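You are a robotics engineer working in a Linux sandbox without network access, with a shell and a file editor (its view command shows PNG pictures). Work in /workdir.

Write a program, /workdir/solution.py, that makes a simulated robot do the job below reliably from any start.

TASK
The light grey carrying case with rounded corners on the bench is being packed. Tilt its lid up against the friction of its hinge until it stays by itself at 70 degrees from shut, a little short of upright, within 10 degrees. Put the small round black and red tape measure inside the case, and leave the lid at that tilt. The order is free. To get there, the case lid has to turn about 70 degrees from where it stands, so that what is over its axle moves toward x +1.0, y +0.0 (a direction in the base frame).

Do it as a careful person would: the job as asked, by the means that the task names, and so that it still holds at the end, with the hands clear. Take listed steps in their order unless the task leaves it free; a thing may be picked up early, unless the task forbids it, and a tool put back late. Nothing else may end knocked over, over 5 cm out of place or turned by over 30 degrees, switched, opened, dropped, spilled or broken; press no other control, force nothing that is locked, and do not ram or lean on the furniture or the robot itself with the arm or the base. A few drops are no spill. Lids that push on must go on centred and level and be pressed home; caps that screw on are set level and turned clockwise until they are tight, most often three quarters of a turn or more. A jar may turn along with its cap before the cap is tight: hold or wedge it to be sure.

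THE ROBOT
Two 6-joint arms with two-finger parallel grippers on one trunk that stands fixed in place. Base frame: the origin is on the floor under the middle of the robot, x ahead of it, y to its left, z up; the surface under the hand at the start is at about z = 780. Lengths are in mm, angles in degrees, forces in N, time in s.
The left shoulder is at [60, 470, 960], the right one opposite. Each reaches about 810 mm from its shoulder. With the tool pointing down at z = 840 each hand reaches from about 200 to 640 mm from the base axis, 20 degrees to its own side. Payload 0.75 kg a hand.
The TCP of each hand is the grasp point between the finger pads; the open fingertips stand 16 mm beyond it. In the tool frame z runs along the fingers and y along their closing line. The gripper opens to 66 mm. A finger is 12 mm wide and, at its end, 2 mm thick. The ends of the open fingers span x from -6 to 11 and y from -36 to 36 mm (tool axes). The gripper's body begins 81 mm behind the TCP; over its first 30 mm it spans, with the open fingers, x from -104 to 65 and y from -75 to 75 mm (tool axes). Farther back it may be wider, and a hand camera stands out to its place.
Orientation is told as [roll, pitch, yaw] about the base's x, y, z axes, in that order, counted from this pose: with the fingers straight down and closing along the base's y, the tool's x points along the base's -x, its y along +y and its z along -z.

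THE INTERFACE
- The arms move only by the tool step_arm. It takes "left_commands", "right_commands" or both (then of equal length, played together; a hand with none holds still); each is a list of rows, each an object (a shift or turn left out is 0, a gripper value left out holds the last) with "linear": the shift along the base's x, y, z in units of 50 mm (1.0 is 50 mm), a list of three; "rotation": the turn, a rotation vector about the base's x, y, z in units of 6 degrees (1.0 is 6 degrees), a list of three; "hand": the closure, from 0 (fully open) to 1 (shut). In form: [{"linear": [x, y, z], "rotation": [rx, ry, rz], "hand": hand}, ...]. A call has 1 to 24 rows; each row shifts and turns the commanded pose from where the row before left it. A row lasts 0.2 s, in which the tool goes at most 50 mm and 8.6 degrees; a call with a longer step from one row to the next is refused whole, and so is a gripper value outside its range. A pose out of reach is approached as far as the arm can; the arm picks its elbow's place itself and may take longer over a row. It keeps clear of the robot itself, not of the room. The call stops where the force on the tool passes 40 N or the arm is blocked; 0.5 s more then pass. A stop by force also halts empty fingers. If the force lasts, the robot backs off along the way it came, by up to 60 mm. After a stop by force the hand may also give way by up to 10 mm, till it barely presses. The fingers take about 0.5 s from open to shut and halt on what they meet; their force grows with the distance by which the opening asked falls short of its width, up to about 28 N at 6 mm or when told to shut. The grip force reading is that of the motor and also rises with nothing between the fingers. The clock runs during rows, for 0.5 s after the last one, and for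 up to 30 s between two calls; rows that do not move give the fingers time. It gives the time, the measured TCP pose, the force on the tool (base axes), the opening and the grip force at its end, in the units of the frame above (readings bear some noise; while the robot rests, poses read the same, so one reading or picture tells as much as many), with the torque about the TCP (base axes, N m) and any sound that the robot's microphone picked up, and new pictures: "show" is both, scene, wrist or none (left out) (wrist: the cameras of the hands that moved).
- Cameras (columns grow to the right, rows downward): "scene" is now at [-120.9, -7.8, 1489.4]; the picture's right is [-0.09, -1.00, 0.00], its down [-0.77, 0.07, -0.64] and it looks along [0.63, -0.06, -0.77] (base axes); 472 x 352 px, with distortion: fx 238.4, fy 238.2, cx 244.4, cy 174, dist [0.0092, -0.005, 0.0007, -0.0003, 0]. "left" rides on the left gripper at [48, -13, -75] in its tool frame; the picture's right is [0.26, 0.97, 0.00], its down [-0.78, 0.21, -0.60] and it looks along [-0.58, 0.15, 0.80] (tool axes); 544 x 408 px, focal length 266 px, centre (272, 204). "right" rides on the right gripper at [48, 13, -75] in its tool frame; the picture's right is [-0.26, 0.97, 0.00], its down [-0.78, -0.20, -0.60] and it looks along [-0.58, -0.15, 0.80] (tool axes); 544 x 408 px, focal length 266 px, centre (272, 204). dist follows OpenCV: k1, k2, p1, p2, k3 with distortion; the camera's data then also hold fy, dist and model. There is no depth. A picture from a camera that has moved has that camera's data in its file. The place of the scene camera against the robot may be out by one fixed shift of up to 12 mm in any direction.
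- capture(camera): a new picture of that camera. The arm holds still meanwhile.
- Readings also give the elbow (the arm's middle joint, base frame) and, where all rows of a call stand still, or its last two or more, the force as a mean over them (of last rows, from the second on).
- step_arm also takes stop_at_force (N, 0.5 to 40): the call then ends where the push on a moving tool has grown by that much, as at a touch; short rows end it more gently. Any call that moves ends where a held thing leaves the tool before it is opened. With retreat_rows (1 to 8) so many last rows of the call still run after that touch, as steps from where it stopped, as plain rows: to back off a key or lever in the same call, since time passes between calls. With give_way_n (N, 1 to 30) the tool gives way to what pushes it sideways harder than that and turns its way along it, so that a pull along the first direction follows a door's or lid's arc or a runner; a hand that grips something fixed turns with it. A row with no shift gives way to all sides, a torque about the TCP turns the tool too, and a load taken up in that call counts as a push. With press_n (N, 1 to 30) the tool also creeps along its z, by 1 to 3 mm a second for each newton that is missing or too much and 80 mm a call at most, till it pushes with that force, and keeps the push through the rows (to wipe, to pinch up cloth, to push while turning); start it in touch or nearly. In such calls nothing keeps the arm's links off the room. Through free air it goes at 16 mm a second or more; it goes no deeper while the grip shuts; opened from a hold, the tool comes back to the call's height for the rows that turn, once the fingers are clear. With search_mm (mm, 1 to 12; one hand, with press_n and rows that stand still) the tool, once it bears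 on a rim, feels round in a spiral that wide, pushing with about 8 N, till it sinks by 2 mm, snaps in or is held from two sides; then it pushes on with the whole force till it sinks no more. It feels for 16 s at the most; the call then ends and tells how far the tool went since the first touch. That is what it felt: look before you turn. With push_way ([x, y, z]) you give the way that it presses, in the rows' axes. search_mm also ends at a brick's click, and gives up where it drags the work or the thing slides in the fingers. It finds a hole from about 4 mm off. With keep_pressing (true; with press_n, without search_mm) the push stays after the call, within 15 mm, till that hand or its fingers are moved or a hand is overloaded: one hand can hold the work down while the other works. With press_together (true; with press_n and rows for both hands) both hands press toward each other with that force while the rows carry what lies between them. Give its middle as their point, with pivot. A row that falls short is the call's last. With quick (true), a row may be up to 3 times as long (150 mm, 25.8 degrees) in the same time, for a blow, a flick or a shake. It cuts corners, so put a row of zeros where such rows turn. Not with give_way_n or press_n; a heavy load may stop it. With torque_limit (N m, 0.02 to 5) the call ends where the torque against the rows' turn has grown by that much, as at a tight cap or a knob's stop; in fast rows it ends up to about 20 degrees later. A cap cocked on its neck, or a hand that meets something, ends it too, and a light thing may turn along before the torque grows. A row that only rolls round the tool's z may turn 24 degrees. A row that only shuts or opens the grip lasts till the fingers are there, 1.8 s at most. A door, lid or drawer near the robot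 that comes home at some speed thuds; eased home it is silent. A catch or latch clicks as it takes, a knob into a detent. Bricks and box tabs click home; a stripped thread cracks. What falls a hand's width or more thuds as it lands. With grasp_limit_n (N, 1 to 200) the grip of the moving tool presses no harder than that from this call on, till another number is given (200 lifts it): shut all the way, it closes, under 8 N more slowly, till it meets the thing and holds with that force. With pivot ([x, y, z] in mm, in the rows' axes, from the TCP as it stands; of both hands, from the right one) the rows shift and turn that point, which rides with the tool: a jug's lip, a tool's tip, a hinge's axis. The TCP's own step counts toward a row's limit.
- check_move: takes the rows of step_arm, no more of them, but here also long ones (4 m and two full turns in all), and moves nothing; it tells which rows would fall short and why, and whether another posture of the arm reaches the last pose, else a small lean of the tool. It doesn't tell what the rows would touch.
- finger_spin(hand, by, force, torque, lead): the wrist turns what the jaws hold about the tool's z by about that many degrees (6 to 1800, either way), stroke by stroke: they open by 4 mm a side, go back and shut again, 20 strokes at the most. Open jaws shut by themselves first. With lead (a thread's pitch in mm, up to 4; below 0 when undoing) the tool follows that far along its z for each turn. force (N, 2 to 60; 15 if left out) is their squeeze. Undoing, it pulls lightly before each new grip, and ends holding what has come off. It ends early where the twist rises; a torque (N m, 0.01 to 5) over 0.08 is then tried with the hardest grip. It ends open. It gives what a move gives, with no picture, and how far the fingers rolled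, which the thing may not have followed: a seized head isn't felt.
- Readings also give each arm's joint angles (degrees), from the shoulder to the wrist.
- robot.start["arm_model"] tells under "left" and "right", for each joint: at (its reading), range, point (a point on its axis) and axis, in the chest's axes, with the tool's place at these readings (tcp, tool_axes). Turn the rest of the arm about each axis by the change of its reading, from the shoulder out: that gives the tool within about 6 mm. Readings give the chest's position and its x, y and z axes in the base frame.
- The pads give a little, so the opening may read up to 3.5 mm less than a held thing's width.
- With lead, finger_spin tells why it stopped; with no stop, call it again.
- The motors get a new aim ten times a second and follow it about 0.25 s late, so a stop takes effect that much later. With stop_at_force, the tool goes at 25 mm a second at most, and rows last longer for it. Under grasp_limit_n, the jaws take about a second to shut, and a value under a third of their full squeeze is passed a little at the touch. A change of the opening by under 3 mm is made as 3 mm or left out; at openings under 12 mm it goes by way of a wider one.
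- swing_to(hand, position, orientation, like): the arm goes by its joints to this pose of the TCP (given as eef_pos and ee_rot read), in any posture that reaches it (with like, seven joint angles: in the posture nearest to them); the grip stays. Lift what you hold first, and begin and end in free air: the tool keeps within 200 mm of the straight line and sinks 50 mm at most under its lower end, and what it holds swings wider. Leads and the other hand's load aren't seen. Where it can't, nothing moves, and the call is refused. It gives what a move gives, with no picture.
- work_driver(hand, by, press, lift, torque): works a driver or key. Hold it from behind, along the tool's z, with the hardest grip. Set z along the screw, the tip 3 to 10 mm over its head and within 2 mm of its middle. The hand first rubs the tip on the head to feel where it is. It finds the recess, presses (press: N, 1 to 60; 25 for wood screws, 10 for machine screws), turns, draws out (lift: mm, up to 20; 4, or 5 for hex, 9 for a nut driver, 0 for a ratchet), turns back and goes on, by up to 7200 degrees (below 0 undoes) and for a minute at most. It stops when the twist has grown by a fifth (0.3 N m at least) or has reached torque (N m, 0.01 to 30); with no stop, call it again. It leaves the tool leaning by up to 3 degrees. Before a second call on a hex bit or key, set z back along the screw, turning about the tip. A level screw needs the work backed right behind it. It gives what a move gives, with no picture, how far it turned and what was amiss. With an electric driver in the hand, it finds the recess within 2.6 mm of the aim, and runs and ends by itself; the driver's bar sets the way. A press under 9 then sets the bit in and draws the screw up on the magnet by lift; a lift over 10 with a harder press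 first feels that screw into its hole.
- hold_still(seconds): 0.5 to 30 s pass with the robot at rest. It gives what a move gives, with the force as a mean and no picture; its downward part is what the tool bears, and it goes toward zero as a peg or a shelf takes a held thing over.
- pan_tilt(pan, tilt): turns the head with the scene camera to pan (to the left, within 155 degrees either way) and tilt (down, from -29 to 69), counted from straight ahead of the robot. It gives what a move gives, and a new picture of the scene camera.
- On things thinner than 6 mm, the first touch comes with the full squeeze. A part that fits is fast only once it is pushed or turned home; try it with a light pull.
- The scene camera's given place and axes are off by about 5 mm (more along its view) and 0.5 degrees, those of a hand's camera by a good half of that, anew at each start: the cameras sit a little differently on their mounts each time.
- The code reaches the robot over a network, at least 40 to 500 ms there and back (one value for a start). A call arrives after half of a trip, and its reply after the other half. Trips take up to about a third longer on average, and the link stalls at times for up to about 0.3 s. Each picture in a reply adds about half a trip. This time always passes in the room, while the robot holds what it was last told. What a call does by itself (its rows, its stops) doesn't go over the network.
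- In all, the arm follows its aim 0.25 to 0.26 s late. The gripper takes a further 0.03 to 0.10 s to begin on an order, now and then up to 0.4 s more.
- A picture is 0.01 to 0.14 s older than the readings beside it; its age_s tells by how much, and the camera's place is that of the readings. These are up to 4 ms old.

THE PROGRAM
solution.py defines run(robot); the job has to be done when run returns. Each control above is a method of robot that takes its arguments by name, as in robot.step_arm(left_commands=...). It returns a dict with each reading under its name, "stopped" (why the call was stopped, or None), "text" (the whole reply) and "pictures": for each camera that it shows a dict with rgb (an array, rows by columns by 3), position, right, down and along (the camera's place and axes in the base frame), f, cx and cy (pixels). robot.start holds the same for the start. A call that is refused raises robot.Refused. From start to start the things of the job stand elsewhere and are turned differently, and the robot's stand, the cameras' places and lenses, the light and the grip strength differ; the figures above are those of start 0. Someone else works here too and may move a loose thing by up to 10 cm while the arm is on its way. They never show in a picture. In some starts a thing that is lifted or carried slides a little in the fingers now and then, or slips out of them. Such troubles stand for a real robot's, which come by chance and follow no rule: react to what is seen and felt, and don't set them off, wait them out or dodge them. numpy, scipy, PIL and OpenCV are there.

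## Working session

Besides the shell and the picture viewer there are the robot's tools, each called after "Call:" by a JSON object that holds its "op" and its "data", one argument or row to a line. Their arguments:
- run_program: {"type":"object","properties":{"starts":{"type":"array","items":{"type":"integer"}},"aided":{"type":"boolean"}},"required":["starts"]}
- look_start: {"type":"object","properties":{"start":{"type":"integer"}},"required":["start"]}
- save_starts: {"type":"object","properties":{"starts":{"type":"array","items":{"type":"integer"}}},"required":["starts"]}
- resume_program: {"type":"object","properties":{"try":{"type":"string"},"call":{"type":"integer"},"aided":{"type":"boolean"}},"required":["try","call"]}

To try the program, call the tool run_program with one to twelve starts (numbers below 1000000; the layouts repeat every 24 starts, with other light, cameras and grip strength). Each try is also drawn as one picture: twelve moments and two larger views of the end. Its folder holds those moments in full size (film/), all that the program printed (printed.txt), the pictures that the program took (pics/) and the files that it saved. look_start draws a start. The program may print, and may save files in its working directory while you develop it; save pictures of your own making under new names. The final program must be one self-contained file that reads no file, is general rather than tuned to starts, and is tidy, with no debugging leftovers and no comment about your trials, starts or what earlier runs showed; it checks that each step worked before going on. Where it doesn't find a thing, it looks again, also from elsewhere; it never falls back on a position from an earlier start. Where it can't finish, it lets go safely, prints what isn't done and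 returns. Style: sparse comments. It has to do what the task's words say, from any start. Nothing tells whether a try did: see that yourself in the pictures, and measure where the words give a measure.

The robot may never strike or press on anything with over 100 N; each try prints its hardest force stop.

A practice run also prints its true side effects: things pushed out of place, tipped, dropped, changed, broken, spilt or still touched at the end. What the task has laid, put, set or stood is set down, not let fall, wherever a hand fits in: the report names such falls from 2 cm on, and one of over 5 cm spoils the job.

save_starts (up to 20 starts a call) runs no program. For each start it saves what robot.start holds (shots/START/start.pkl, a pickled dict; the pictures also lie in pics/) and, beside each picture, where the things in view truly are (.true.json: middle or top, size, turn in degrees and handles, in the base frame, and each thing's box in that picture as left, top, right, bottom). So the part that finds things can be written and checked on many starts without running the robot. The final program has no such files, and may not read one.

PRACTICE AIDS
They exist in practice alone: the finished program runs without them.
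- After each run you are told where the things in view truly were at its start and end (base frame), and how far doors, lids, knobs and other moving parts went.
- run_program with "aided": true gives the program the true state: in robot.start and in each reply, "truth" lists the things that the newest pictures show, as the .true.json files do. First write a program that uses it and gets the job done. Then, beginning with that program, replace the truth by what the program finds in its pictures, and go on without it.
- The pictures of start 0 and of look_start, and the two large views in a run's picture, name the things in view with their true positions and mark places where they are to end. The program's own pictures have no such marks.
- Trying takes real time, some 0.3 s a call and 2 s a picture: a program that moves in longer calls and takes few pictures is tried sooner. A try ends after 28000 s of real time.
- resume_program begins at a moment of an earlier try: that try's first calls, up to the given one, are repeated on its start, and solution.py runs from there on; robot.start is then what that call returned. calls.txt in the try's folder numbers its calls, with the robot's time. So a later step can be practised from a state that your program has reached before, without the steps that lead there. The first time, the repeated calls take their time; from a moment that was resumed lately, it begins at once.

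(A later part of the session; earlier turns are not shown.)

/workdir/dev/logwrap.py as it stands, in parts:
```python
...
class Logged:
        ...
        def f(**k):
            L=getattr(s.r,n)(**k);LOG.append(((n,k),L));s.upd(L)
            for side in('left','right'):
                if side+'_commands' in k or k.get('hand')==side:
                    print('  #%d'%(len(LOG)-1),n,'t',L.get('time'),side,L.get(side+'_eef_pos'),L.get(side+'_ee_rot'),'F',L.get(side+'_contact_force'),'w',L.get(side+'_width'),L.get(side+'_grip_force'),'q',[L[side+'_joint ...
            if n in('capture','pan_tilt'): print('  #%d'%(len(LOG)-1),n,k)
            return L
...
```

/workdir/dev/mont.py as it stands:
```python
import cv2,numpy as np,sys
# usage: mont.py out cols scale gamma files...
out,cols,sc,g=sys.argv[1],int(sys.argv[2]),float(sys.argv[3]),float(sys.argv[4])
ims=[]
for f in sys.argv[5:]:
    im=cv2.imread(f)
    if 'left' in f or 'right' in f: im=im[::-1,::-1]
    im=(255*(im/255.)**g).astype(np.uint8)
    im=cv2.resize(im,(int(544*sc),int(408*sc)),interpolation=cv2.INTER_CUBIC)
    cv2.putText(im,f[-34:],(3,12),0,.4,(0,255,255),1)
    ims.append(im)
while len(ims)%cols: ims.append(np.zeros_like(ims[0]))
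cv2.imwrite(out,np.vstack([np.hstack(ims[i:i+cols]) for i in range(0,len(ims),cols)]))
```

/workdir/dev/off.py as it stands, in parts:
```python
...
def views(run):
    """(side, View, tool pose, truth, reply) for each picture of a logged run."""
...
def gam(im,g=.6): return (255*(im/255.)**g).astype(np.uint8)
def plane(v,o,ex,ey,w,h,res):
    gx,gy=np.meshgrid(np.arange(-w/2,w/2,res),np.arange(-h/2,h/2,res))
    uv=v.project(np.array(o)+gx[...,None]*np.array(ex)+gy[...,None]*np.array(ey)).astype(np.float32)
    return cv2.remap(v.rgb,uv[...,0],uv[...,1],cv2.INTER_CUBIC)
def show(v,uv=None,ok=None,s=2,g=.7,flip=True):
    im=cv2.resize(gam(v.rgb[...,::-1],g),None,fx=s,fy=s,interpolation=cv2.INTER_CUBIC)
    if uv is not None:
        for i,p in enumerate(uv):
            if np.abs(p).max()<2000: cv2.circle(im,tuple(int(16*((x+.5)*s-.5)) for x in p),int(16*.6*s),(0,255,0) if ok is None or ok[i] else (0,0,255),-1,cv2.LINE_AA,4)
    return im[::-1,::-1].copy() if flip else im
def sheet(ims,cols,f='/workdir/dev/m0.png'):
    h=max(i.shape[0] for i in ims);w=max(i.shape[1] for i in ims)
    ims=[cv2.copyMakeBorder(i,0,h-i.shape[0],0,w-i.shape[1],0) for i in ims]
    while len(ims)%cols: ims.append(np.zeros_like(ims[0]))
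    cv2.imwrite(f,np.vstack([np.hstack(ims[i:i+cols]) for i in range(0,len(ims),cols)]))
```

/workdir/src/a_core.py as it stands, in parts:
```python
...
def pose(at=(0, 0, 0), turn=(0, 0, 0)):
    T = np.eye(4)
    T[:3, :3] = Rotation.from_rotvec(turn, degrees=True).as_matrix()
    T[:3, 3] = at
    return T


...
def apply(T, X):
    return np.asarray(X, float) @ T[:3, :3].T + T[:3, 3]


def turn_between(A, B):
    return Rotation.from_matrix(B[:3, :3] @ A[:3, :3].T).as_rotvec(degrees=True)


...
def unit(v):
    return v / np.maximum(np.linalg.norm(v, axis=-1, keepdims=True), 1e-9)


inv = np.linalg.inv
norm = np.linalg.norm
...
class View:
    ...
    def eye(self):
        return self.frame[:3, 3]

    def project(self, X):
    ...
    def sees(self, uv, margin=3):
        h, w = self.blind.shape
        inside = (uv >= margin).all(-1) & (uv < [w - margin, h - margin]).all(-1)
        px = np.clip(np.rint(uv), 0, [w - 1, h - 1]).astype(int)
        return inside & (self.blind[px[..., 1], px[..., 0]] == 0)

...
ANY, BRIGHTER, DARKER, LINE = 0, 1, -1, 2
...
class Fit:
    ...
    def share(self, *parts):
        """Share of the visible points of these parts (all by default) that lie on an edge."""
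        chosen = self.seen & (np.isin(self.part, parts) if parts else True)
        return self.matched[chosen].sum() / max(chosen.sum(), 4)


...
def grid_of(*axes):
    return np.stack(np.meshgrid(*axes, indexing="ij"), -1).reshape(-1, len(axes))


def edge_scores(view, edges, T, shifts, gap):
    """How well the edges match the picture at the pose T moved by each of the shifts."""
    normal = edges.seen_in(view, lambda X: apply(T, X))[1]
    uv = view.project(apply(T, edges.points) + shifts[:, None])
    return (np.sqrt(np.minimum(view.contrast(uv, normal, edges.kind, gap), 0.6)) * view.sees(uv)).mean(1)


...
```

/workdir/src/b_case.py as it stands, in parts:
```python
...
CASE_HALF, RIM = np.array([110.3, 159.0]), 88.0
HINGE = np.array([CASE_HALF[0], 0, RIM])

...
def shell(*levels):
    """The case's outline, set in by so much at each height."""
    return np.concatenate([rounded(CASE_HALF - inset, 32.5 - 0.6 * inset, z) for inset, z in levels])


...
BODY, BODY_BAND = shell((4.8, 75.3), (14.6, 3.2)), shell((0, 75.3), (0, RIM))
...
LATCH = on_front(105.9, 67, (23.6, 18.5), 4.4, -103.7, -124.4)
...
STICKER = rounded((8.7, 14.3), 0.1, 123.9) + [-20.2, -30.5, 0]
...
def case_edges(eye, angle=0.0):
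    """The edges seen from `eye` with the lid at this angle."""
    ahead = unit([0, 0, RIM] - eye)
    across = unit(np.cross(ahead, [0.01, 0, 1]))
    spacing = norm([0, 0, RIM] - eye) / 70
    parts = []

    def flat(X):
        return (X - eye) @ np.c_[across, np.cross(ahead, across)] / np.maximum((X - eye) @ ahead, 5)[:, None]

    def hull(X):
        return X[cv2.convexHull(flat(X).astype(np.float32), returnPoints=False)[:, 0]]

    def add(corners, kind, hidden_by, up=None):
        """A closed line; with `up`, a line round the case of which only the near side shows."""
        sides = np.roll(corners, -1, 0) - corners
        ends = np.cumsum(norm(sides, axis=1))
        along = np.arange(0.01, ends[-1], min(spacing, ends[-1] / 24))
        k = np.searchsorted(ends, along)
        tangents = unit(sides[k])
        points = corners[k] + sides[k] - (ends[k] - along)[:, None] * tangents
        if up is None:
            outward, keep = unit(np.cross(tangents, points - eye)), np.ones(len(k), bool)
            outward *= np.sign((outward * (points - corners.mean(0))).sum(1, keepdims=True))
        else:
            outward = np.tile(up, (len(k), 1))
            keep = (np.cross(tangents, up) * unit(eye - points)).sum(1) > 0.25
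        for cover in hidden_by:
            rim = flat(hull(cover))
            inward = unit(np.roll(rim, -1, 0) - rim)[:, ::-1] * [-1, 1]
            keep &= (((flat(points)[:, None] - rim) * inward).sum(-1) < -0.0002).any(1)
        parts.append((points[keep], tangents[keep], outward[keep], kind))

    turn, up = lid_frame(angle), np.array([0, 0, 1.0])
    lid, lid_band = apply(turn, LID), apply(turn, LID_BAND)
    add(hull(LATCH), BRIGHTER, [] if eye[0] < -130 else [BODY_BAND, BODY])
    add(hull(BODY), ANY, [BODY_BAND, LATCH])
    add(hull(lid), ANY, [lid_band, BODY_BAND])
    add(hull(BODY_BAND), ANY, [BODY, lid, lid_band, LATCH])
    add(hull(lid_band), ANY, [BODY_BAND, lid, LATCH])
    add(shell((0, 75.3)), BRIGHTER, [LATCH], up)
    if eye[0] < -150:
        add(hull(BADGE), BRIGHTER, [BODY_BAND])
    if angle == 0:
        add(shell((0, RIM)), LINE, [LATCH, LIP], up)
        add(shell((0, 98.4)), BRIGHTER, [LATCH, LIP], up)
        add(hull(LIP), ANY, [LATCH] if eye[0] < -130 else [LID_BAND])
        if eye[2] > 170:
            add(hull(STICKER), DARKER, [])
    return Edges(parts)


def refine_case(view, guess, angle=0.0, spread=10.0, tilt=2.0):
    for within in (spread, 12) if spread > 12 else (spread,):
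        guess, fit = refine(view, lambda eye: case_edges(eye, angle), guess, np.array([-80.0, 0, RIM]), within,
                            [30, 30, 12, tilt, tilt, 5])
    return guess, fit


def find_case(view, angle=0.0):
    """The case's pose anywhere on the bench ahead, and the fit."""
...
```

Call:
{"op": "run_program", "data": {
  "starts": [0],
  "aided": true
}}

```text
start 0: the program ran to its end; ended at 74 s after 50 calls; force stops 0; side effects: none; picture: runs/009_start0/film.png
truly, at the start (base frame, mm): case lid middle [492.0, -90.0, 894.0], turned to -0.0 degrees (shut 0.0, open 105.0); tape measure middle [337.0, 144.0, 795.0], turned -155.0 degrees; regulator lead middle [370.0, 407.0, 782.0]; receiver module middle [371.0, 368.0, 784.0], turned 120.0 degrees; antistatic bag middle [431.0, 540.0, 786.0], turned 180.0 degrees; antistatic bag middle [460.0, 497.0, 788.0], turned 180.0 degrees; grey carrying case middle [483.0, -90.0, 824.0], turned 0.0 degrees; voltage regulator middle [447.0, 376.0, 784.0], turned 160.0 degrees; receiver lead middle [365.0, 302.0, 782.0]
truly, at the end (base frame, mm): case lid middle [591.0, -89.0, 981.0], turned to 68.7 degrees (shut 0.0, open 105.0); tape measure middle [337.0, 144.0, 795.0], turned -155.0 degrees; grey carrying case top [496.0, -88.0, 786.0], turned -1.0 degrees; battery strap middle [338.0, 196.0, 781.0], its own corners [[381.0, 177.0, 781.0], [306.0, 229.0, 781.0], [296.0, 217.0, 779.0], [371.0, 165.0, 781.0]], 100% lying open; short ruler middle [504.0, 134.0, 781.0], turned -166.0 degrees; silver hex driver middle [462.0, 234.0, 790.0], turned -14.0 degrees; brushless motor middle [526.0, -28.0, 803.0], turned 95.0 degrees; grey carrying case middle [486.0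, -88.0, 824.0], turned -1.0 degrees; receiver lead middle [365.0, 302.0, 782.0]; brushless motor middle [495.0, -98.0, 803.0], turned 55.0 degrees; three-way socket wrench middle [439.0, 316.0, 788.0], turned 112.0 degrees; servo lead middle [473.0, 303.0, 782.0]; brushless motor middle [464.0, -168.0, 803.0], turned 15.0 degrees; receiver module middle [371.0, 368.0, 784.0], turned 120.0 degrees; voltage regulator middle [447.0, 376.0, 784.0], turned 160.0 degrees; regulator lead middle [370.0, 407.0, 782.0]
truly, parts that move: case lid turns from 0 (shut) to 105 (open) degrees: -0 at the start, -0 to 68.7 on the way, 68.7 at the end
right [476.5, -97.5, 1035.5] [1.2, -65.8, 11.0] F [-10.6, -11.3, -1.5] w 5.9 0.0 q [54.4, 14.8, 98.2, -79.5, 38.4, 97.5]  
  #28 capture {'camera': 'right'}
58 miss [ 0.07  2.75 -0.07]
   TRUE lid 55.2 [606.0, -90.0, 868.0] -1.0 0
  #29 step_arm t 45.2 right [499.8, -95.6, 1048.9] [1.7, -63.5, 10.6] F [-12.6, -13.0, -3.6] w 5.9 0.0 q [51.7, 16.5, 91.4, -69.5, 37.1, 85.7]  
  #30 capture {'camera': 'right'}
66 miss [-1.06  4.83 -1.04]
   TRUE lid 62.3 [606.0, -90.0, 868.0] -1.0 0
  #31 step_arm t 47.4 right [522.5, -97.3, 1057.0] [1.5, -61.3, 11.1] F [-13.2, -14.0, -3.3] w 5.5 0.1 q [48.9, 18.6, 85.4, -60.3, 36.5, 74.7]  
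  #32 capture {'camera': 'right'}
73 miss [-1.18  3.29 -2.7 ]
   TRUE lid 68.6 [606.0, -90.0, 868.0] -1.0 0
  #33 capture {'camera': 'scene'}
  #34 step_arm t 51.3 right [452.1, -95.5, 1051.3] [0.7, -61.7, 11.6] F [11.5, 14.6, -0.3] w 5.9 0.0 q [56.8, 11.5, 97.2, -68.1, 41.6, 86.9]  
  #35 step_arm t 53.4 right [452.0, -95.5, 1051.3] [0.5, -61.7, 11.8] F [0.6, -0.8, -0.2] w 65.9 0.1 q [56.8, 11.5, 97.2, -68.1, 41.6, 86.9]  
  #36 capture {'camera': 'right'}
   TRUE lid 68.7 [606.0, -90.0, 868.0] -1.0 0
  #37 step_arm t 56.2 right [328.4, -150.9, 1084.2] [0.7, -29.7, 14.9] F [0.4, -0.3, -8.5] w 65.9 0.1 q [59.2, -3.9, 94.9, -21.4, 67.7, 48.6]  
  #38 capture {'camera': 'right'}
   TRUE lid 68.7 [606.0, -90.0, 868.0] -1.0 0
  #39 step_arm t 59.6 right [301.8, -399.7, 1150.9] [0.3, 0.9, 14.3] F [-10.2, -1.6, -11.5] w 65.9 0.1 q [16.0, -17.3, 90.6, 0.3, 107.7, 1.7]  
  #40 capture {'camera': 'scene'}
   TRUE lid 68.7 [606.0, -90.0, 868.0] -1.0 None
  #41 step_arm t 63.3 left [329.2, 201.7, 1043.1] [0.1, 0.8, -44.8] F [-9.5, 10.6, -4.3] w 65.9 0.1 q [45.0, 4.6, 87.6, -0.1, 88.7, 0.2]  
  #42 capture {'camera': 'left'}
  #43 step_arm t 65.8 left [377.0, 102.3, 991.9] [0.0, -8.7, -50.0] F [-11.1, 13.3, -3.6] w 65.9 0.0 q [49.2, 19.7, 76.6, 0.1, 75.0, -0.9]  
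  #44 capture {'camera': 'left'}
  #45 step_arm t 68.2 left [439.5, 8.8, 957.5] [0.2, -14.8, -50.1] F [-17.0, 22.2, -6.5] w 65.9 0.0 q [50.6, 42.4, 45.8, -0.3, 77.1, 0.6]  
  #46 capture {'camera': 'left'}
  #47 step_arm t 70.4 left [449.8, -8.4, 902.1] [0.0, -15.3, -50.0] F [-12.0, 16.2, 0.1] w 65.9 0.0 q [50.9, 48.9, 44.5, -0.3, 71.4, 0.9]  
  #48 capture {'camera': 'left'}
  #49 capture {'camera': 'scene'}
   TRUE lid 68.7 [606.0, -90.0, 868.0] -1.0 0
  #50 step_arm t 73.6 left [382.7, 96.2, 998.8] [0.0, -10.1, -50.0] F [12.8, -16.9, 1.9] w 65.9 0.1 q [49.1, 20.3, 74.6, 0.2, 75.0, -1.0]
```

```bash
cd /workdir; grep -v "step_arm\|capture" runs/009_start0/printed.txt | head -40; python3 dev/mont.py dev/m0.png 3 1.1 0.7 $(ls runs/009_start0/pics/*.png | tail -12)
```

```text
[511.46 -87.28 782.11] 0.7777777777777778
case [487.72 -87.96 773.19] [-0.48  1.18  1.3 ] 0.88 tip [-184.05    1.23  157.27]
case [ 491.2  -100.01  772.27] [-1.96  1.26 -0.32] 0.82 tip [-165.48    1.04   81.09]
case [489.88 -99.54 773.25] [-1.81  1.32 -0.25] 0.86 tip [-128.27    0.18   81.46]
case [ 490.24 -100.04  773.73] [-1.83  1.18 -0.5 ] 0.85 tip [-121.88   -1.18   80.86]
0 miss [-0.12 -1.55 -2.3 ]
   TRUE lid -0.0 [604.0, -90.0, 868.0] 0.0 0
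3 miss [-2.78 -0.18 -6.26]
   TRUE lid 1.5 [604.0, -90.0, 868.0] 0.0 0
7 miss [-2.85 -0.5  -4.4 ]
   TRUE lid 5.5 [604.0, -90.0, 868.0] 0.0 0
12 miss [-3.01 -0.06 -3.76]
   TRUE lid 10.0 [604.0, -90.0, 868.0] 0.0 0
20 miss [-4.08  1.25 -1.65]
   TRUE lid 18.4 [604.0, -90.0, 868.0] 0.0 0
30 miss [-4.28  5.19  4.09]
   TRUE lid 28.7 [607.0, -90.0, 868.0] -1.0 0
45 miss [-4.52  6.41  5.15]
   TRUE lid 43.2 [606.0, -90.0, 868.0] -1.0 0
58 miss [ 0.07  2.75 -0.07]
   TRUE lid 55.2 [606.0, -90.0, 868.0] -1.0 0
66 miss [-1.06  4.83 -1.04]
   TRUE lid 62.3 [606.0, -90.0, 868.0] -1.0 0
73 miss [-1.18  3.29 -2.7 ]
   TRUE lid 68.6 [606.0, -90.0, 868.0] -1.0 0
   TRUE lid 68.7 [606.0, -90.0, 868.0] -1.0 0
   TRUE lid 68.7 [606.0, -90.0, 868.0] -1.0 0
   TRUE lid 68.7 [606.0, -90.0, 868.0] -1.0 None
   TRUE lid 68.7 [606.0, -90.0, 868.0] -1.0 0
```

View /workdir/dev/m0.png

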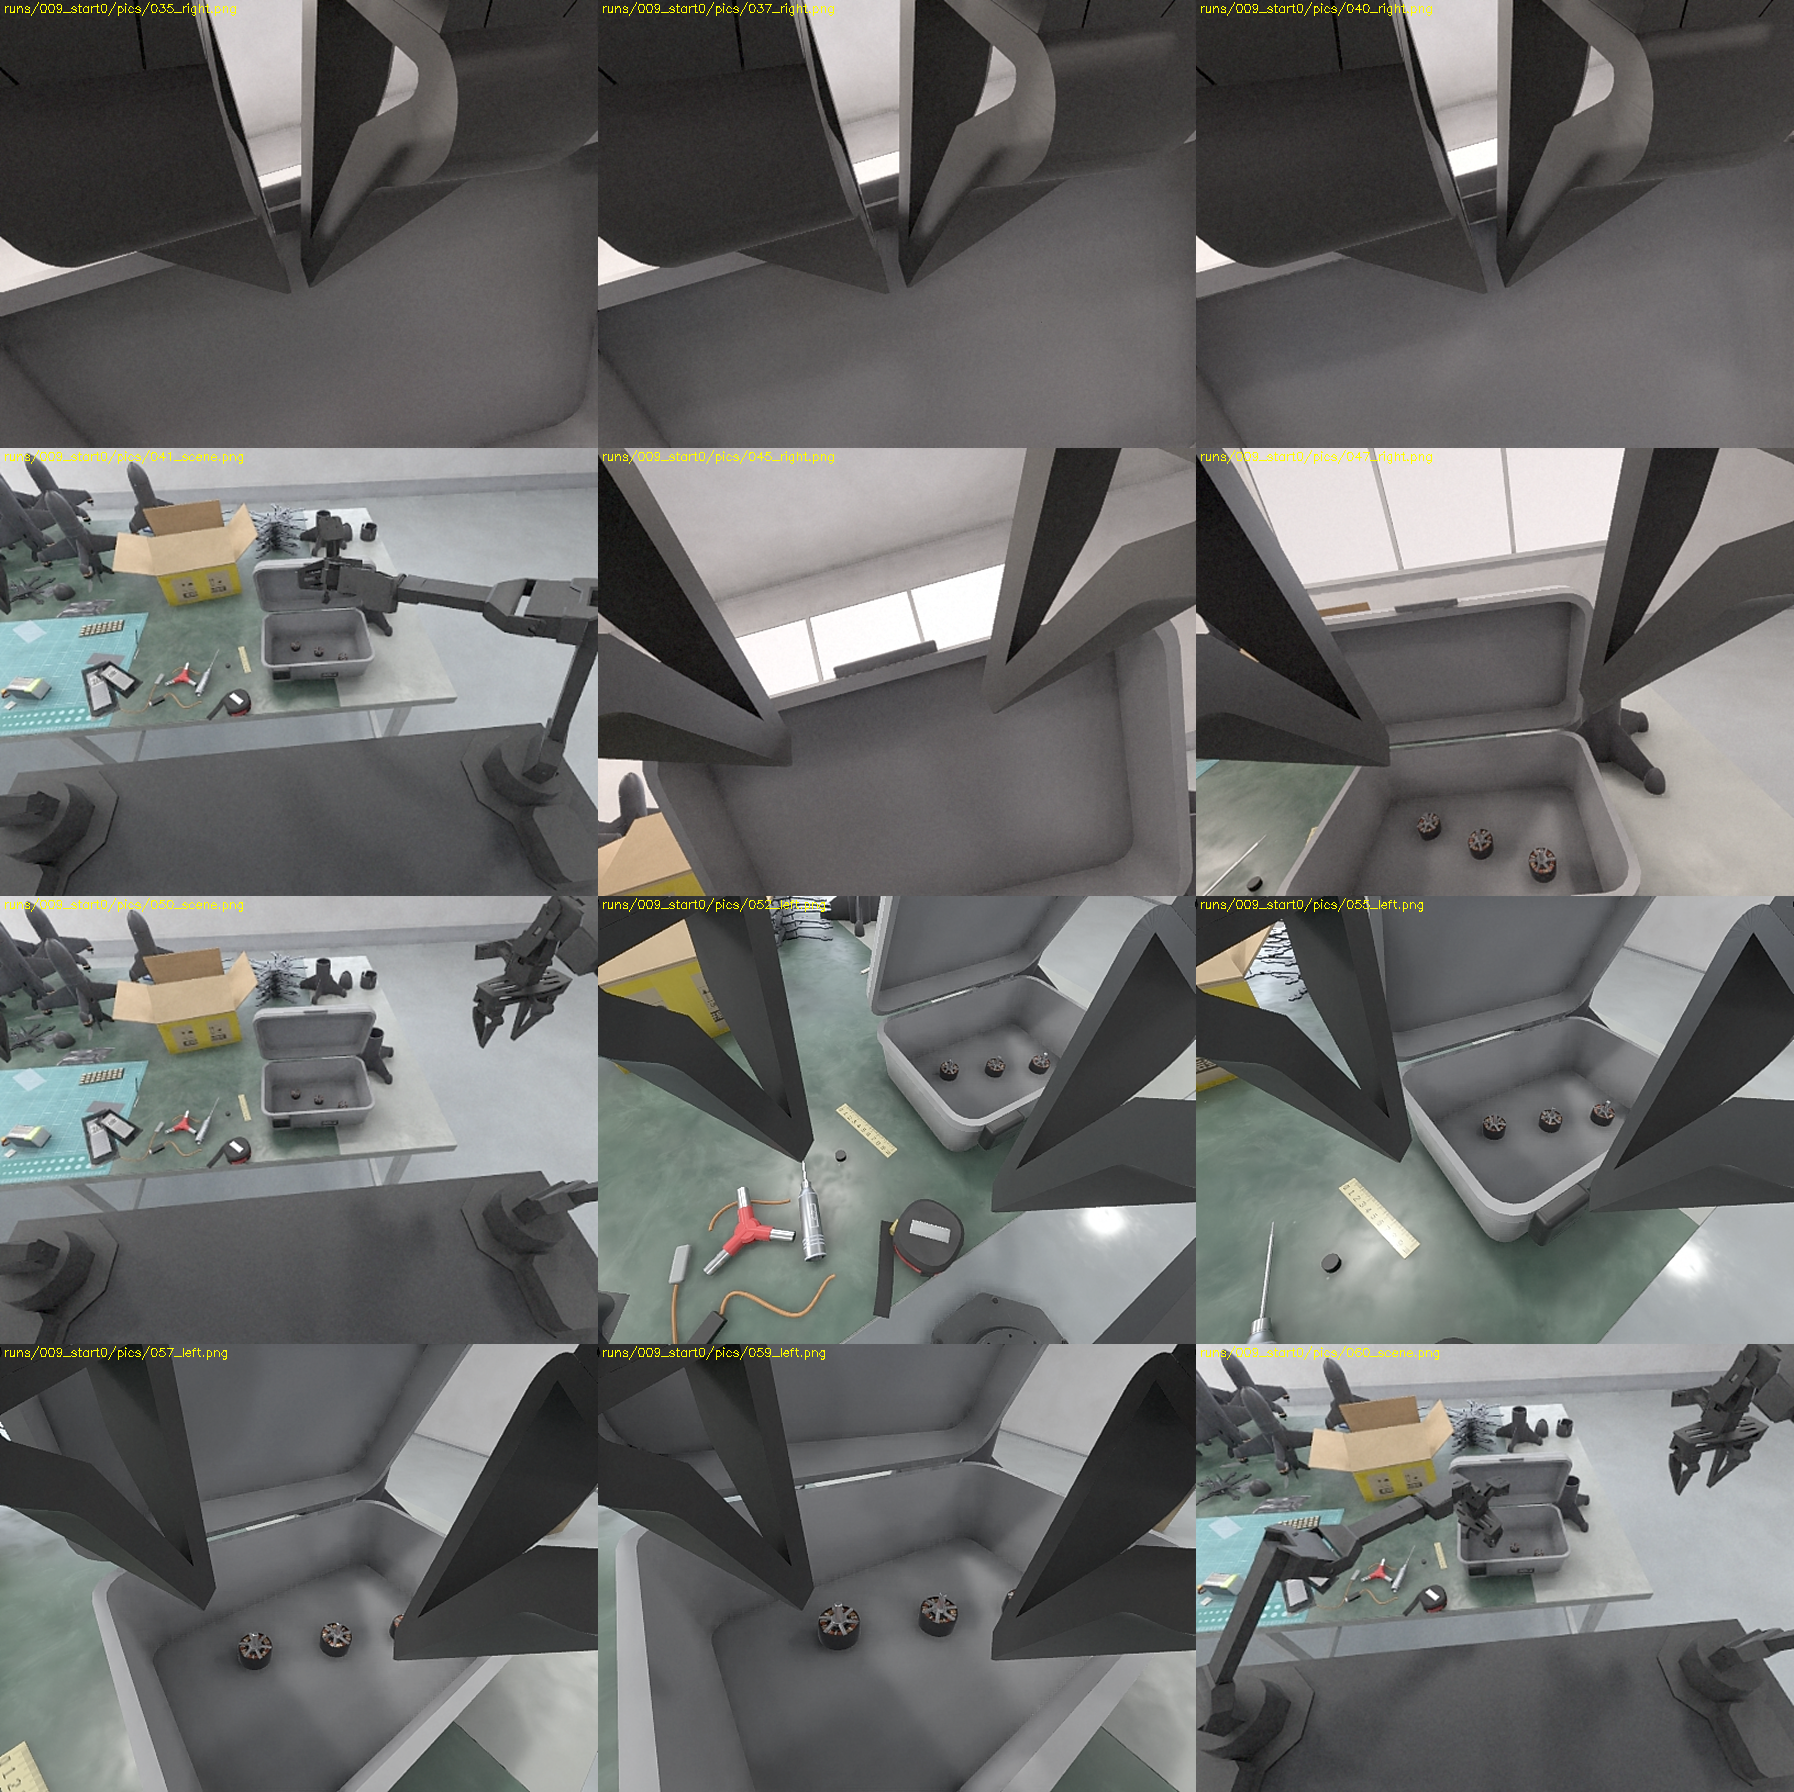

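```bash
cd /workdir; python3 - <<'EOF'
s=open('src/b_case.py').read()
s=s.replace('''    add(hull(BODY_BAND), ANY, [BODY, lid, lid_band, LATCH])
    add(hull(lid_band), ANY, [BODY_BAND, lid, LATCH])
''','''    add(hull(BODY_BAND), ANY, [BODY, LATCH] + ([lid, lid_band] if angle == 0 else []))
    add(hull(lid_band), ANY, [BODY_BAND, lid, LATCH])
''')
s=s.replace('''            add(hull(STICKER), DARKER, [])
''','''            add(hull(STICKER), DARKER, [])
    else:
        over = [lid_band] if apply(inv(turn), eye)[2] > RIM else []
        add(shell((WALL, RIM)), BRIGHTER, over)
        add(shell((0, RIM)), ANY, over, up)
        if over:
            add(apply(turn, shell((0, 98.4))), ANY, [], turn[:3, 2])
            add(apply(turn, shell((0, RIM))), BRIGHTER, [], turn[:3, 2])
        else:
            add(apply(turn, shell((WALL, RIM))), ANY, [])
            add(apply(turn, shell((0, RIM))), ANY, [])
''').replace("HINGE = np","WALL, FLOOR = 9.0, 6.0\nHINGE = np")
open('src/b_case.py','w').write(s)
EOF
cat > dev/t15.py <<'EOF'
exec(open('/workdir/dev/off.py').read())
V=views('009_start0');V=[x for x in V if x[4] in(36,38,40,42,44,46,48,49)]
ims=[]
for c,v,P,tr,k in V:
    T,fit=refine_case(v,pose((496,-88,780),(0,0,-1)),68.7,25,.7 if c=='scene' else 2)
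    print(k,c,T[:3,3],turn_between(np.eye(4),T),round(fit.share(),2),[(int((fit.seen&(fit.part==i)).sum()),round(float(fit.share(i)),1)) for i in range(fit.part.max()+1)])
    im=show(v,fit.uv[fit.seen],fit.matched[fit.seen],1.2 if c!='scene' else 4,flip=c!='scene');ims.append(im if c!='scene' else im[300:790,700:1350])
sheet(ims,3)
print(tr['brushless motor'],[t for t in tr.values() if 'case' in t['name']])
EOF
python3 dev/t15.py
```

```text
36 right [ 494.9 -108.1  778.2] [-1.7  1.3  2.1] 0.74 [(0, 0.0), (0, 0.0), (0, 0.0), (0, 0.0), (135, 0.8), (0, 0.0), (0, 0.0), (0, 0.0), (129, 0.6), (132, 0.8)]
38 right [489.6 -77.8 777.9] [0.2 0.3 1.3] 0.83 [(0, 0.0), (0, 0.0), (49, 0.9), (124, 0.8), (20, 0.7), (0, 0.0), (0, 0.0), (128, 0.6), (0, 0.0), (123, 1.0), (110, 0.9)]
40 scene [515.4 -84.6 783.2] [ 0.1 -1.2 -0.1] 0.79 [(24, 0.7), (31, 0.7), (25, 0.8), (61, 0.9), (39, 0.9), (21, 0.2), (24, 0.7), (76, 0.9), (25, 1.0), (76, 0.6), (81, 1.0)]
42 left [509.4 -71.8 772.9] [ 1.5 -0.7  0.9] 0.74 [(25, 0.4), (42, 1.0), (20, 0.8), (71, 0.6), (34, 0.9), (33, 0.9), (0, 0.0), (107, 0.6), (42, 0.9), (86, 0.7), (91, 0.9)]
44 left [503.6 -73.3 776.4] [ 2.4 -0.1  1.3] 0.73 [(35, 0.3), (40, 0.3), (0, 0.0), (86, 0.8), (40, 1.0), (26, 0.9), (0, 0.0), (139, 0.5), (35, 0.8), (98, 0.9), (92, 0.9)]
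46 left [510.6 -88.3 772.5] [ 1.9 -0.1  0.7] 0.73 [(1, 0.0), (0, 0.0), (0, 0.0), (172, 0.9), (55, 1.0), (0, 0.0), (167, 0.2), (0, 0.0), (105, 1.0), (109, 0.9)]
48 left [509.8 -81.3 773.4] [ 1.4 -1.5 -0.3] 0.63 [(0, 0.0), (0, 0.0), (0, 0.0), (193, 0.6), (48, 0.9), (0, 0.0), (186, 0.3), (0, 0.0), (107, 0.9), (113, 0.8)]
49 scene [513.4 -84.4 784. ] [ 0.1 -1.   0.2] 0.73 [(24, 0.8), (31, 0.7), (25, 0.8), (61, 0.8), (40, 0.7), (21, 0.3), (24, 0.8), (76, 0.8), (25, 1.0), (76, 0.5), (81, 0.8)]
{'name': 'brushless motor', 'centre': [464.0, -168.0, 803.0], 'size': [30.0, 29.0, 34.0], 'yaw': 15.0, 'tilt': 0, 'foot_top_z': [786.0, 820.0]} [{'name': 'case lid', 'centre': [591.0, -89.0, 981.0], 'handles': [[532.0, -88.0, 1079.0]], 'moves': 'turns', 'axis': [0.02, 1.0, 0.0], 'pivot': [606.0, -90.0, 868.0], 'now': 68.7, 'shut_open': [0.0, 105.0]}, {'name': 'grey carrying case', 'centre': [486.0, -88.0, 824.0], 'size': [231.0, 309.0, 88.0], 'yaw': -1.0, 'tilt': 0, 'foot_top_z': [780.0, 868.0]}]
```

View /workdir/dev/m0.png

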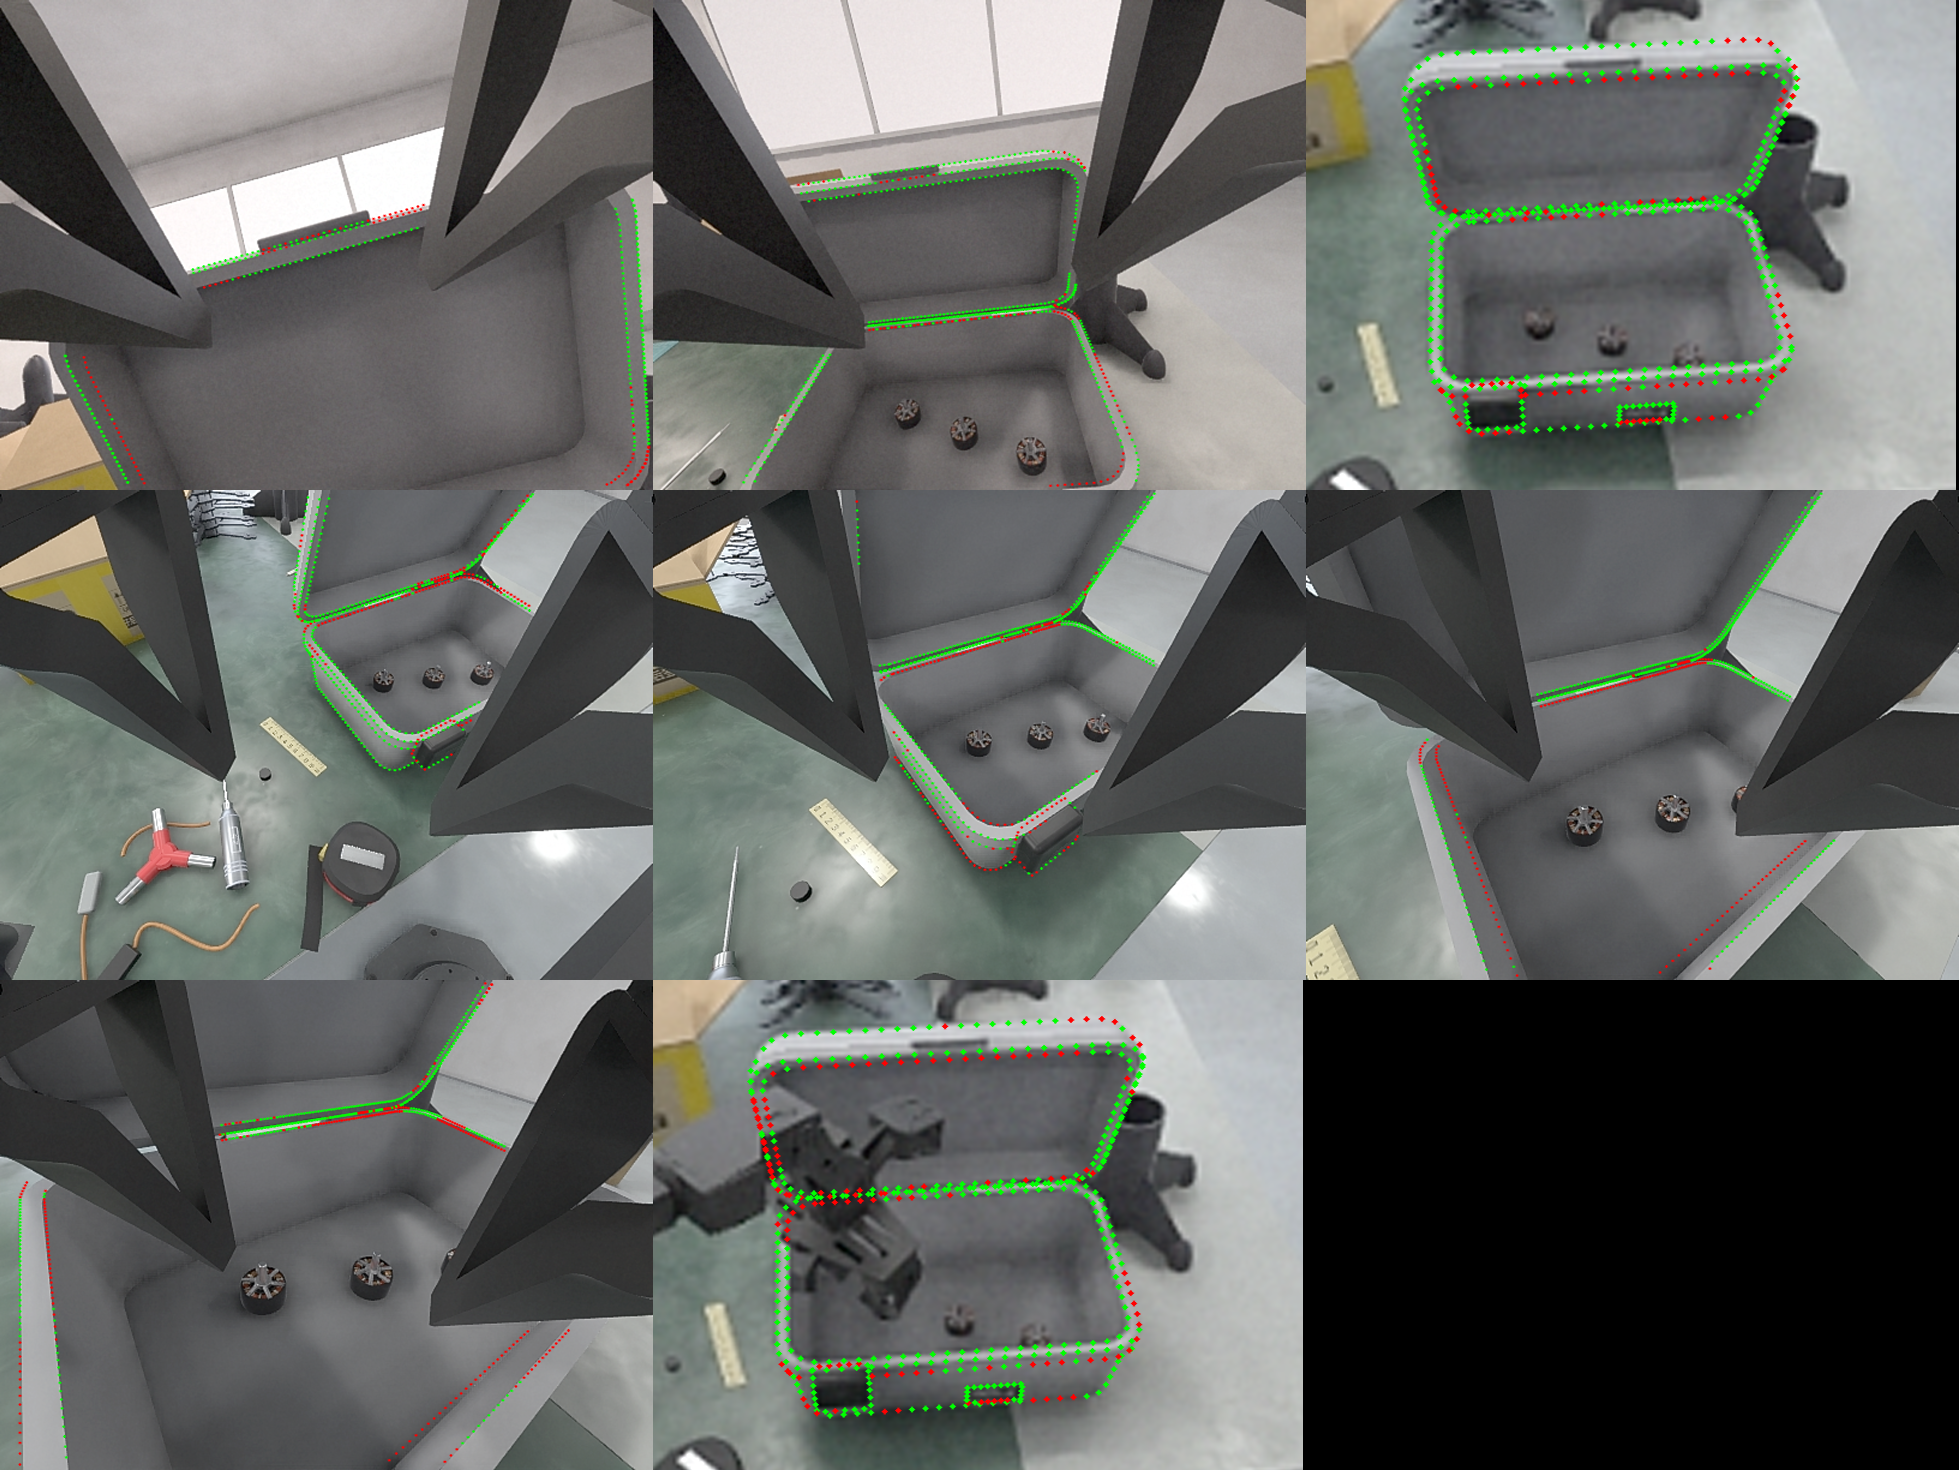

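```bash
cd /workdir; python3 - <<'EOF'
s=open('src/b_case.py').read()
s=s.replace("    spacing = norm([0, 0, RIM] - eye) / 70\n","")
s=s.replace('''        along = np.arange(0.01, ends[-1], min(spacing, ends[-1] / 24))
        k = np.searchsorted(ends, along)
        tangents = unit(sides[k])
        points = corners[k] + sides[k] - (ends[k] - along)[:, None] * tangents
''','''        along = np.arange(0.01, ends[-1], 1.0)
        k = np.searchsorted(ends, along)
        tangents = unit(sides[k])
        points = corners[k] + sides[k] - (ends[k] - along)[:, None] * tangents
        swept = np.cumsum(norm(np.cross(tangents, unit(points - eye)), axis=1) / norm(points - eye, axis=1))
        k = np.searchsorted(swept, np.arange(0, swept[-1], min(0.016, swept[-1] / 20)))
        points, tangents = points[k], tangents[k]
''')
open('src/b_case.py','w').write(s)
EOF
cat > dev/t16.py <<'EOF'
exec(open('/workdir/dev/off.py').read())
V=views('009_start0');V=[x for x in V if x[4] in(36,38,42,44,46,48)]
G=[pose((496,-88,780),(0,0,-1))]*6
def ev(w,hx,hz,spread=6,keep=False):
    global WALL,HINGE
    WALL=w;HINGE=np.array([hx,0,hz]);tot=[];ims=[]
    for i,(c,v,P,tr,k) in enumerate(V):
        T,fit=refine_case(v,G[i],68.7,spread);tot.append(fit.share())
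        if keep: G[i]=T;ims.append(show(v,fit.uv[fit.seen],fit.matched[fit.seen],1.2));print(k,T[:3,3],turn_between(np.eye(4),T),round(fit.share(),2))
    if keep: sheet(ims,3)
    return np.mean(tot)
x=np.array([10,112,88.]);ev(*x,25,True)
for it in range(2):
    for j in range(3):
        c=[x+d*np.eye(3)[j] for d in(-2,-1,0,1,2)];s=[ev(*y) for y in c];x=c[np.argmax(s)];print(x,np.round(s,2).tolist())
ev(*x,25,True)
EOF
python3 dev/t16.py
```

```text
36 [508.5 -67.  778.4] [-0.6  1.3 -0.8] 0.72
38 [504.8 -66.8 765. ] [0.8 1.6 2. ] 0.47
42 [510.3 -72.5 769.4] [ 1.9 -0.5  0.9] 0.68
44 [504.9 -76.6 773.3] [ 1.7 -0.2  0.8] 0.64
46 [501.2 -79.1 776.9] [1.6 0.  0.7] 0.61
48 [508.7 -89.8 773.2] [ 1.6 -0.3  0.5] 0.54
[  9. 112.  88.] [0.7, 0.7, 0.62, 0.54, 0.55]
[  9. 113.  88.] [0.69, 0.69, 0.7, 0.73, 0.71]
[  9. 113.  89.] [0.72, 0.73, 0.73, 0.73, 0.72]
[  8. 113.  89.] [0.67, 0.73, 0.73, 0.62, 0.59]
[  8. 113.  89.] [0.71, 0.7, 0.73, 0.72, 0.68]
[  8. 113.  91.] [0.73, 0.73, 0.73, 0.74, 0.74]
36 [488.9 -92.9 779.6] [-0.9  1.3  0. ] 0.64
38 [498.6 -78.5 770.2] [0.2 4.2 0.8] 0.61
42 [509.4 -72.1 769.4] [2.  0.1 1.1] 0.84
44 [504.9 -77.  772.4] [1.6 0.1 0.9] 0.84
46 [500.5 -81.1 776.4] [1.6 0.6 0.9] 0.89
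48 [508.3 -89.5 771.9] [1.5 0.  0.7] 0.65
```

View /workdir/dev/m0.png

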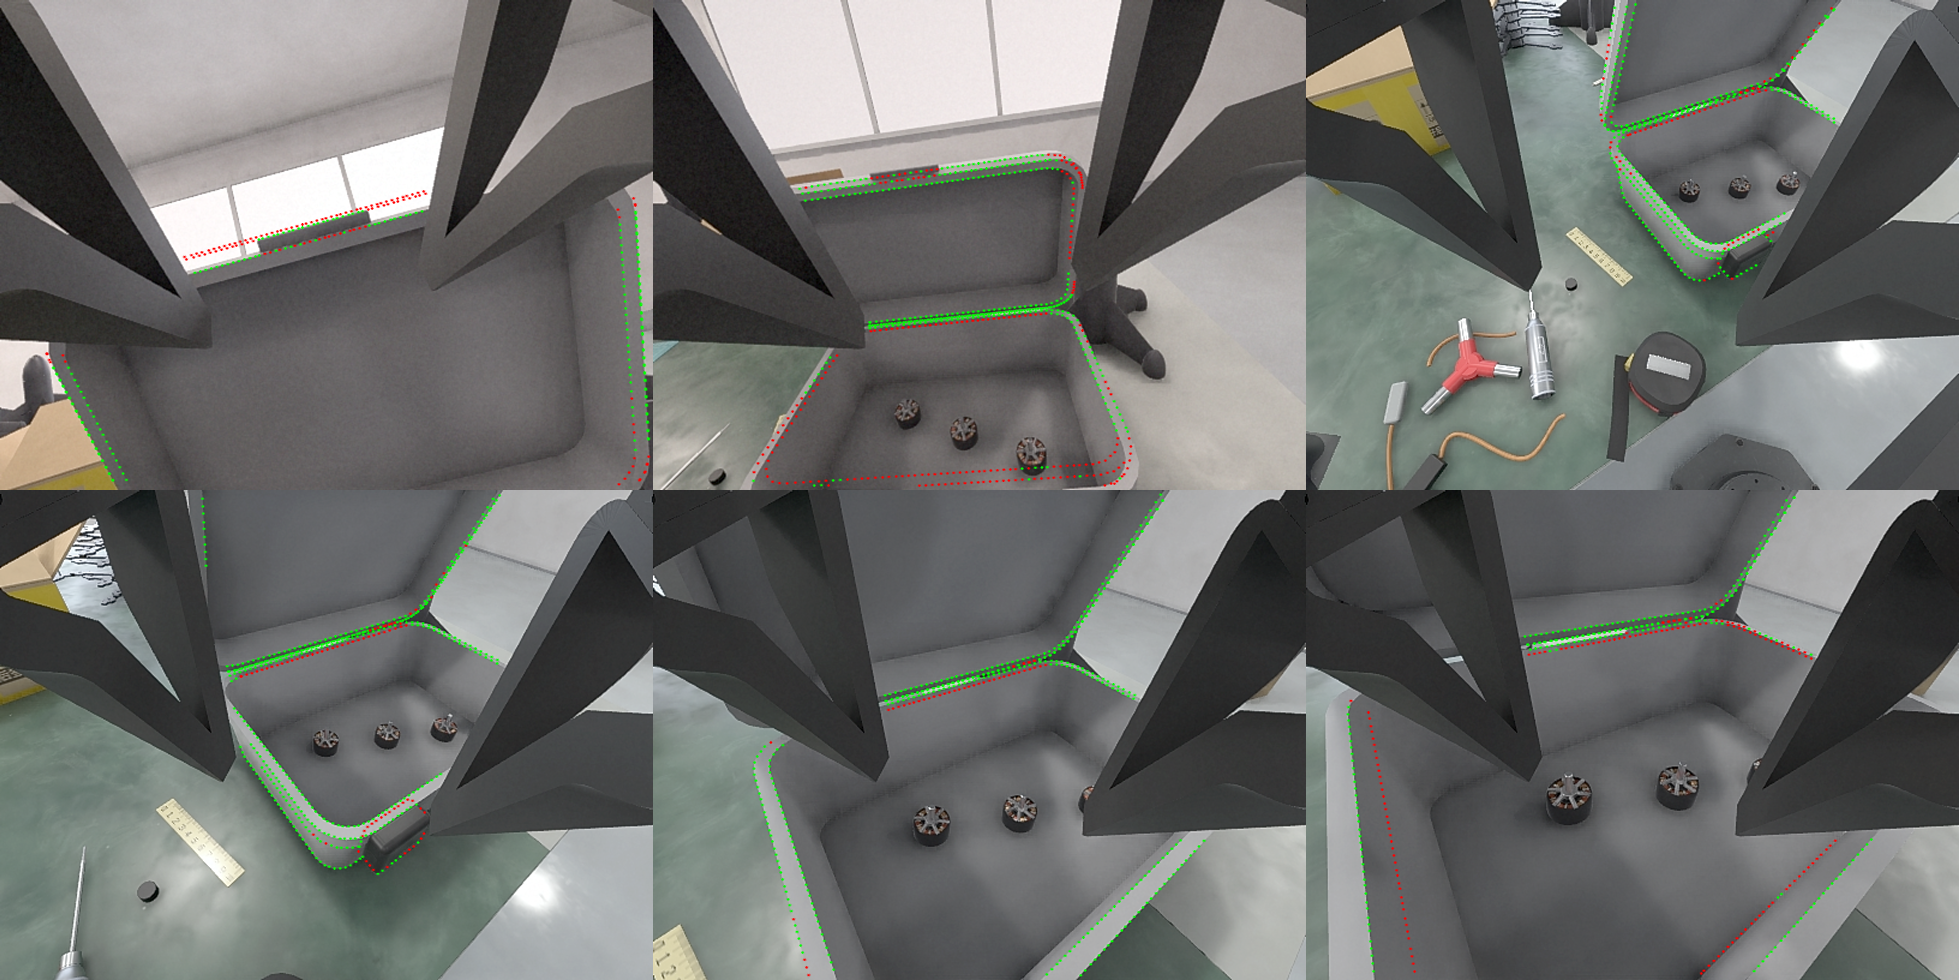

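```bash
cd /workdir; sed -i 's/^WALL, FLOOR = 9.0, 6.0/WALL, FLOOR = 8.3, 6.0/; s/^HINGE = .*/HINGE = np.array([112.5, 0, RIM + 0.7])/' src/b_case.py
cat >> src/b_case.py <<'EOF'
def lid_angle(view, case):
    """The lid's angle at which the edges match the picture best."""
    eye, angles = apply(inv(case), view.eye), np.r_[0, np.arange(10.0, 106)]
    return angles[np.argmax([edge_scores(view, case_edges(eye, a), case, np.zeros((1, 3)), 1.0)[0] for a in angles])]


def outside_by(X):
    """How far these points lie outside the case's outline, seen from above."""
    over = np.abs(X[..., :2]) - CASE_HALF + 32.5
    return norm(np.maximum(over, 0), axis=-1) + np.minimum(over.max(-1), 0) - 32.5


def contents(views):
    """Places on the floor where something stands. views: (view, the case's pose in it) each."""
    cells = grid_of(np.arange(-90, 91, 3.0), np.arange(-138, 139, 3.0), [0.0])
    cells = cells[outside_by(cells) < -22]
    column = cells[:, None] + np.array([[0, 0, FLOOR + z] for z in (3, 10, 17)])
    free, doubted = np.zeros((2, len(cells)), bool)
    for view, case in views:
        eye = apply(inv(case), view.eye)
        size = int(45 * view.f[0] / norm(eye)) | 1
        grey = view.log.mean(-1)
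        dark = cv2.morphologyEx(grey, cv2.MORPH_BLACKHAT, cv2.getStructuringElement(cv2.MORPH_ELLIPSE, (size, size))) > 0.4
        dark = cv2.morphologyEx(dark.astype(np.uint8), cv2.MORPH_CLOSE, np.ones((size // 4 | 1,) * 2, np.uint8))
        uv = view.project(apply(case, column))
        at_rim = column + (eye - column) * ((RIM - column[..., 2:]) / (eye[2] - column[..., 2:]))
        seen = view.sees(uv) & (outside_by(at_rim) < -WALL - 2)
        px = np.where(seen[..., None], uv, 0).astype(int)
        hit = dark[px[..., 1], px[..., 0]] > 0
        free |= (seen & ~hit).any(1)
        doubted |= (seen & hit).any(1)
    return cells[doubted & ~free], cells[~doubted & ~free]


EOF
cat > dev/t17.py <<'EOF'
exec(open('/workdir/dev/off.py').read())
V=views('009_start0');W=[];ims=[]
for c,v,P,tr,k in V:
    if c=='scene' and k:
        T,fit=find_case(v,70);print(k,T[:3,3],fit.share(),lid_angle(v,T));T,fit=find_case(v,60);print(k,T[:3,3],fit.share(),lid_angle(v,T));T,fit=find_case(v,0);print(k,T[:3,3],fit.share(),lid_angle(v,T))
    if k in(42,44,46):
        T,fit=refine_case(v,pose((496,-88,780),(0,0,-1)),68.7,25);W.append((v,T));print(k,T[:3,3],fit.share(),lid_angle(v,T))
        im=gam(plane(v,apply(T,[0,0,FLOOR]),-T[:3,1],-T[:3,0],340,240,.5)[...,::-1]).copy()
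        px=lambda X:np.c_[(170-X[:,1])*2,(120-X[:,0])*2].astype(np.int32)
        cv2.polylines(im,[px(shell((20,0)))],True,(0,255,255))
        occ,unk=contents(W[-1:])
        for p in px(occ): cv2.circle(im,tuple(p),1,(0,0,255),-1)
        for p in px(unk): cv2.circle(im,tuple(p),1,(255,0,0),-1)
        ims.append(im)
im=np.full_like(im,128);occ,unk=contents(W)
for p in px(occ): cv2.circle(im,tuple(p),1,(0,0,255),-1)
for p in px(unk): cv2.circle(im,tuple(p),1,(255,0,0),-1)
for p in px(np.array([[526,-28],[495,-98],[464,-168]])-[495,-88]): cv2.circle(im,tuple(p),30,(0,255,0),1)
sheet(ims+[im],2)
EOF
python3 dev/t17.py
```

```text
33 [517.  -85.2 775.7] 0.6589147286821705 69.0
33 [515.6 -85.2 779.8] 0.6368421052631579 69.0
33 [495.3 -72.8 777.6] 0.5576923076923077 73.0
40 [516.3 -85.2 779.6] 0.7525773195876289 69.0
40 [513.5 -84.8 782.7] 0.6675461741424802 68.0
40 [491.4 -85.7 780.5] 0.6047619047619047 73.0
42 [509.9 -72.3 769.2] 0.8198614318706697 69.0
44 [504.8 -76.9 772.7] 0.8382978723404255 35.0
46 [501.1 -80.9 776. ] 0.87409200968523 69.0
49 [517.2 -85.7 778.6] 0.7190721649484536 69.0
49 [513.  -84.5 783. ] 0.683377308707124 68.0
49 [494.1 -84.8 777.9] 0.631578947368421 73.0
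```

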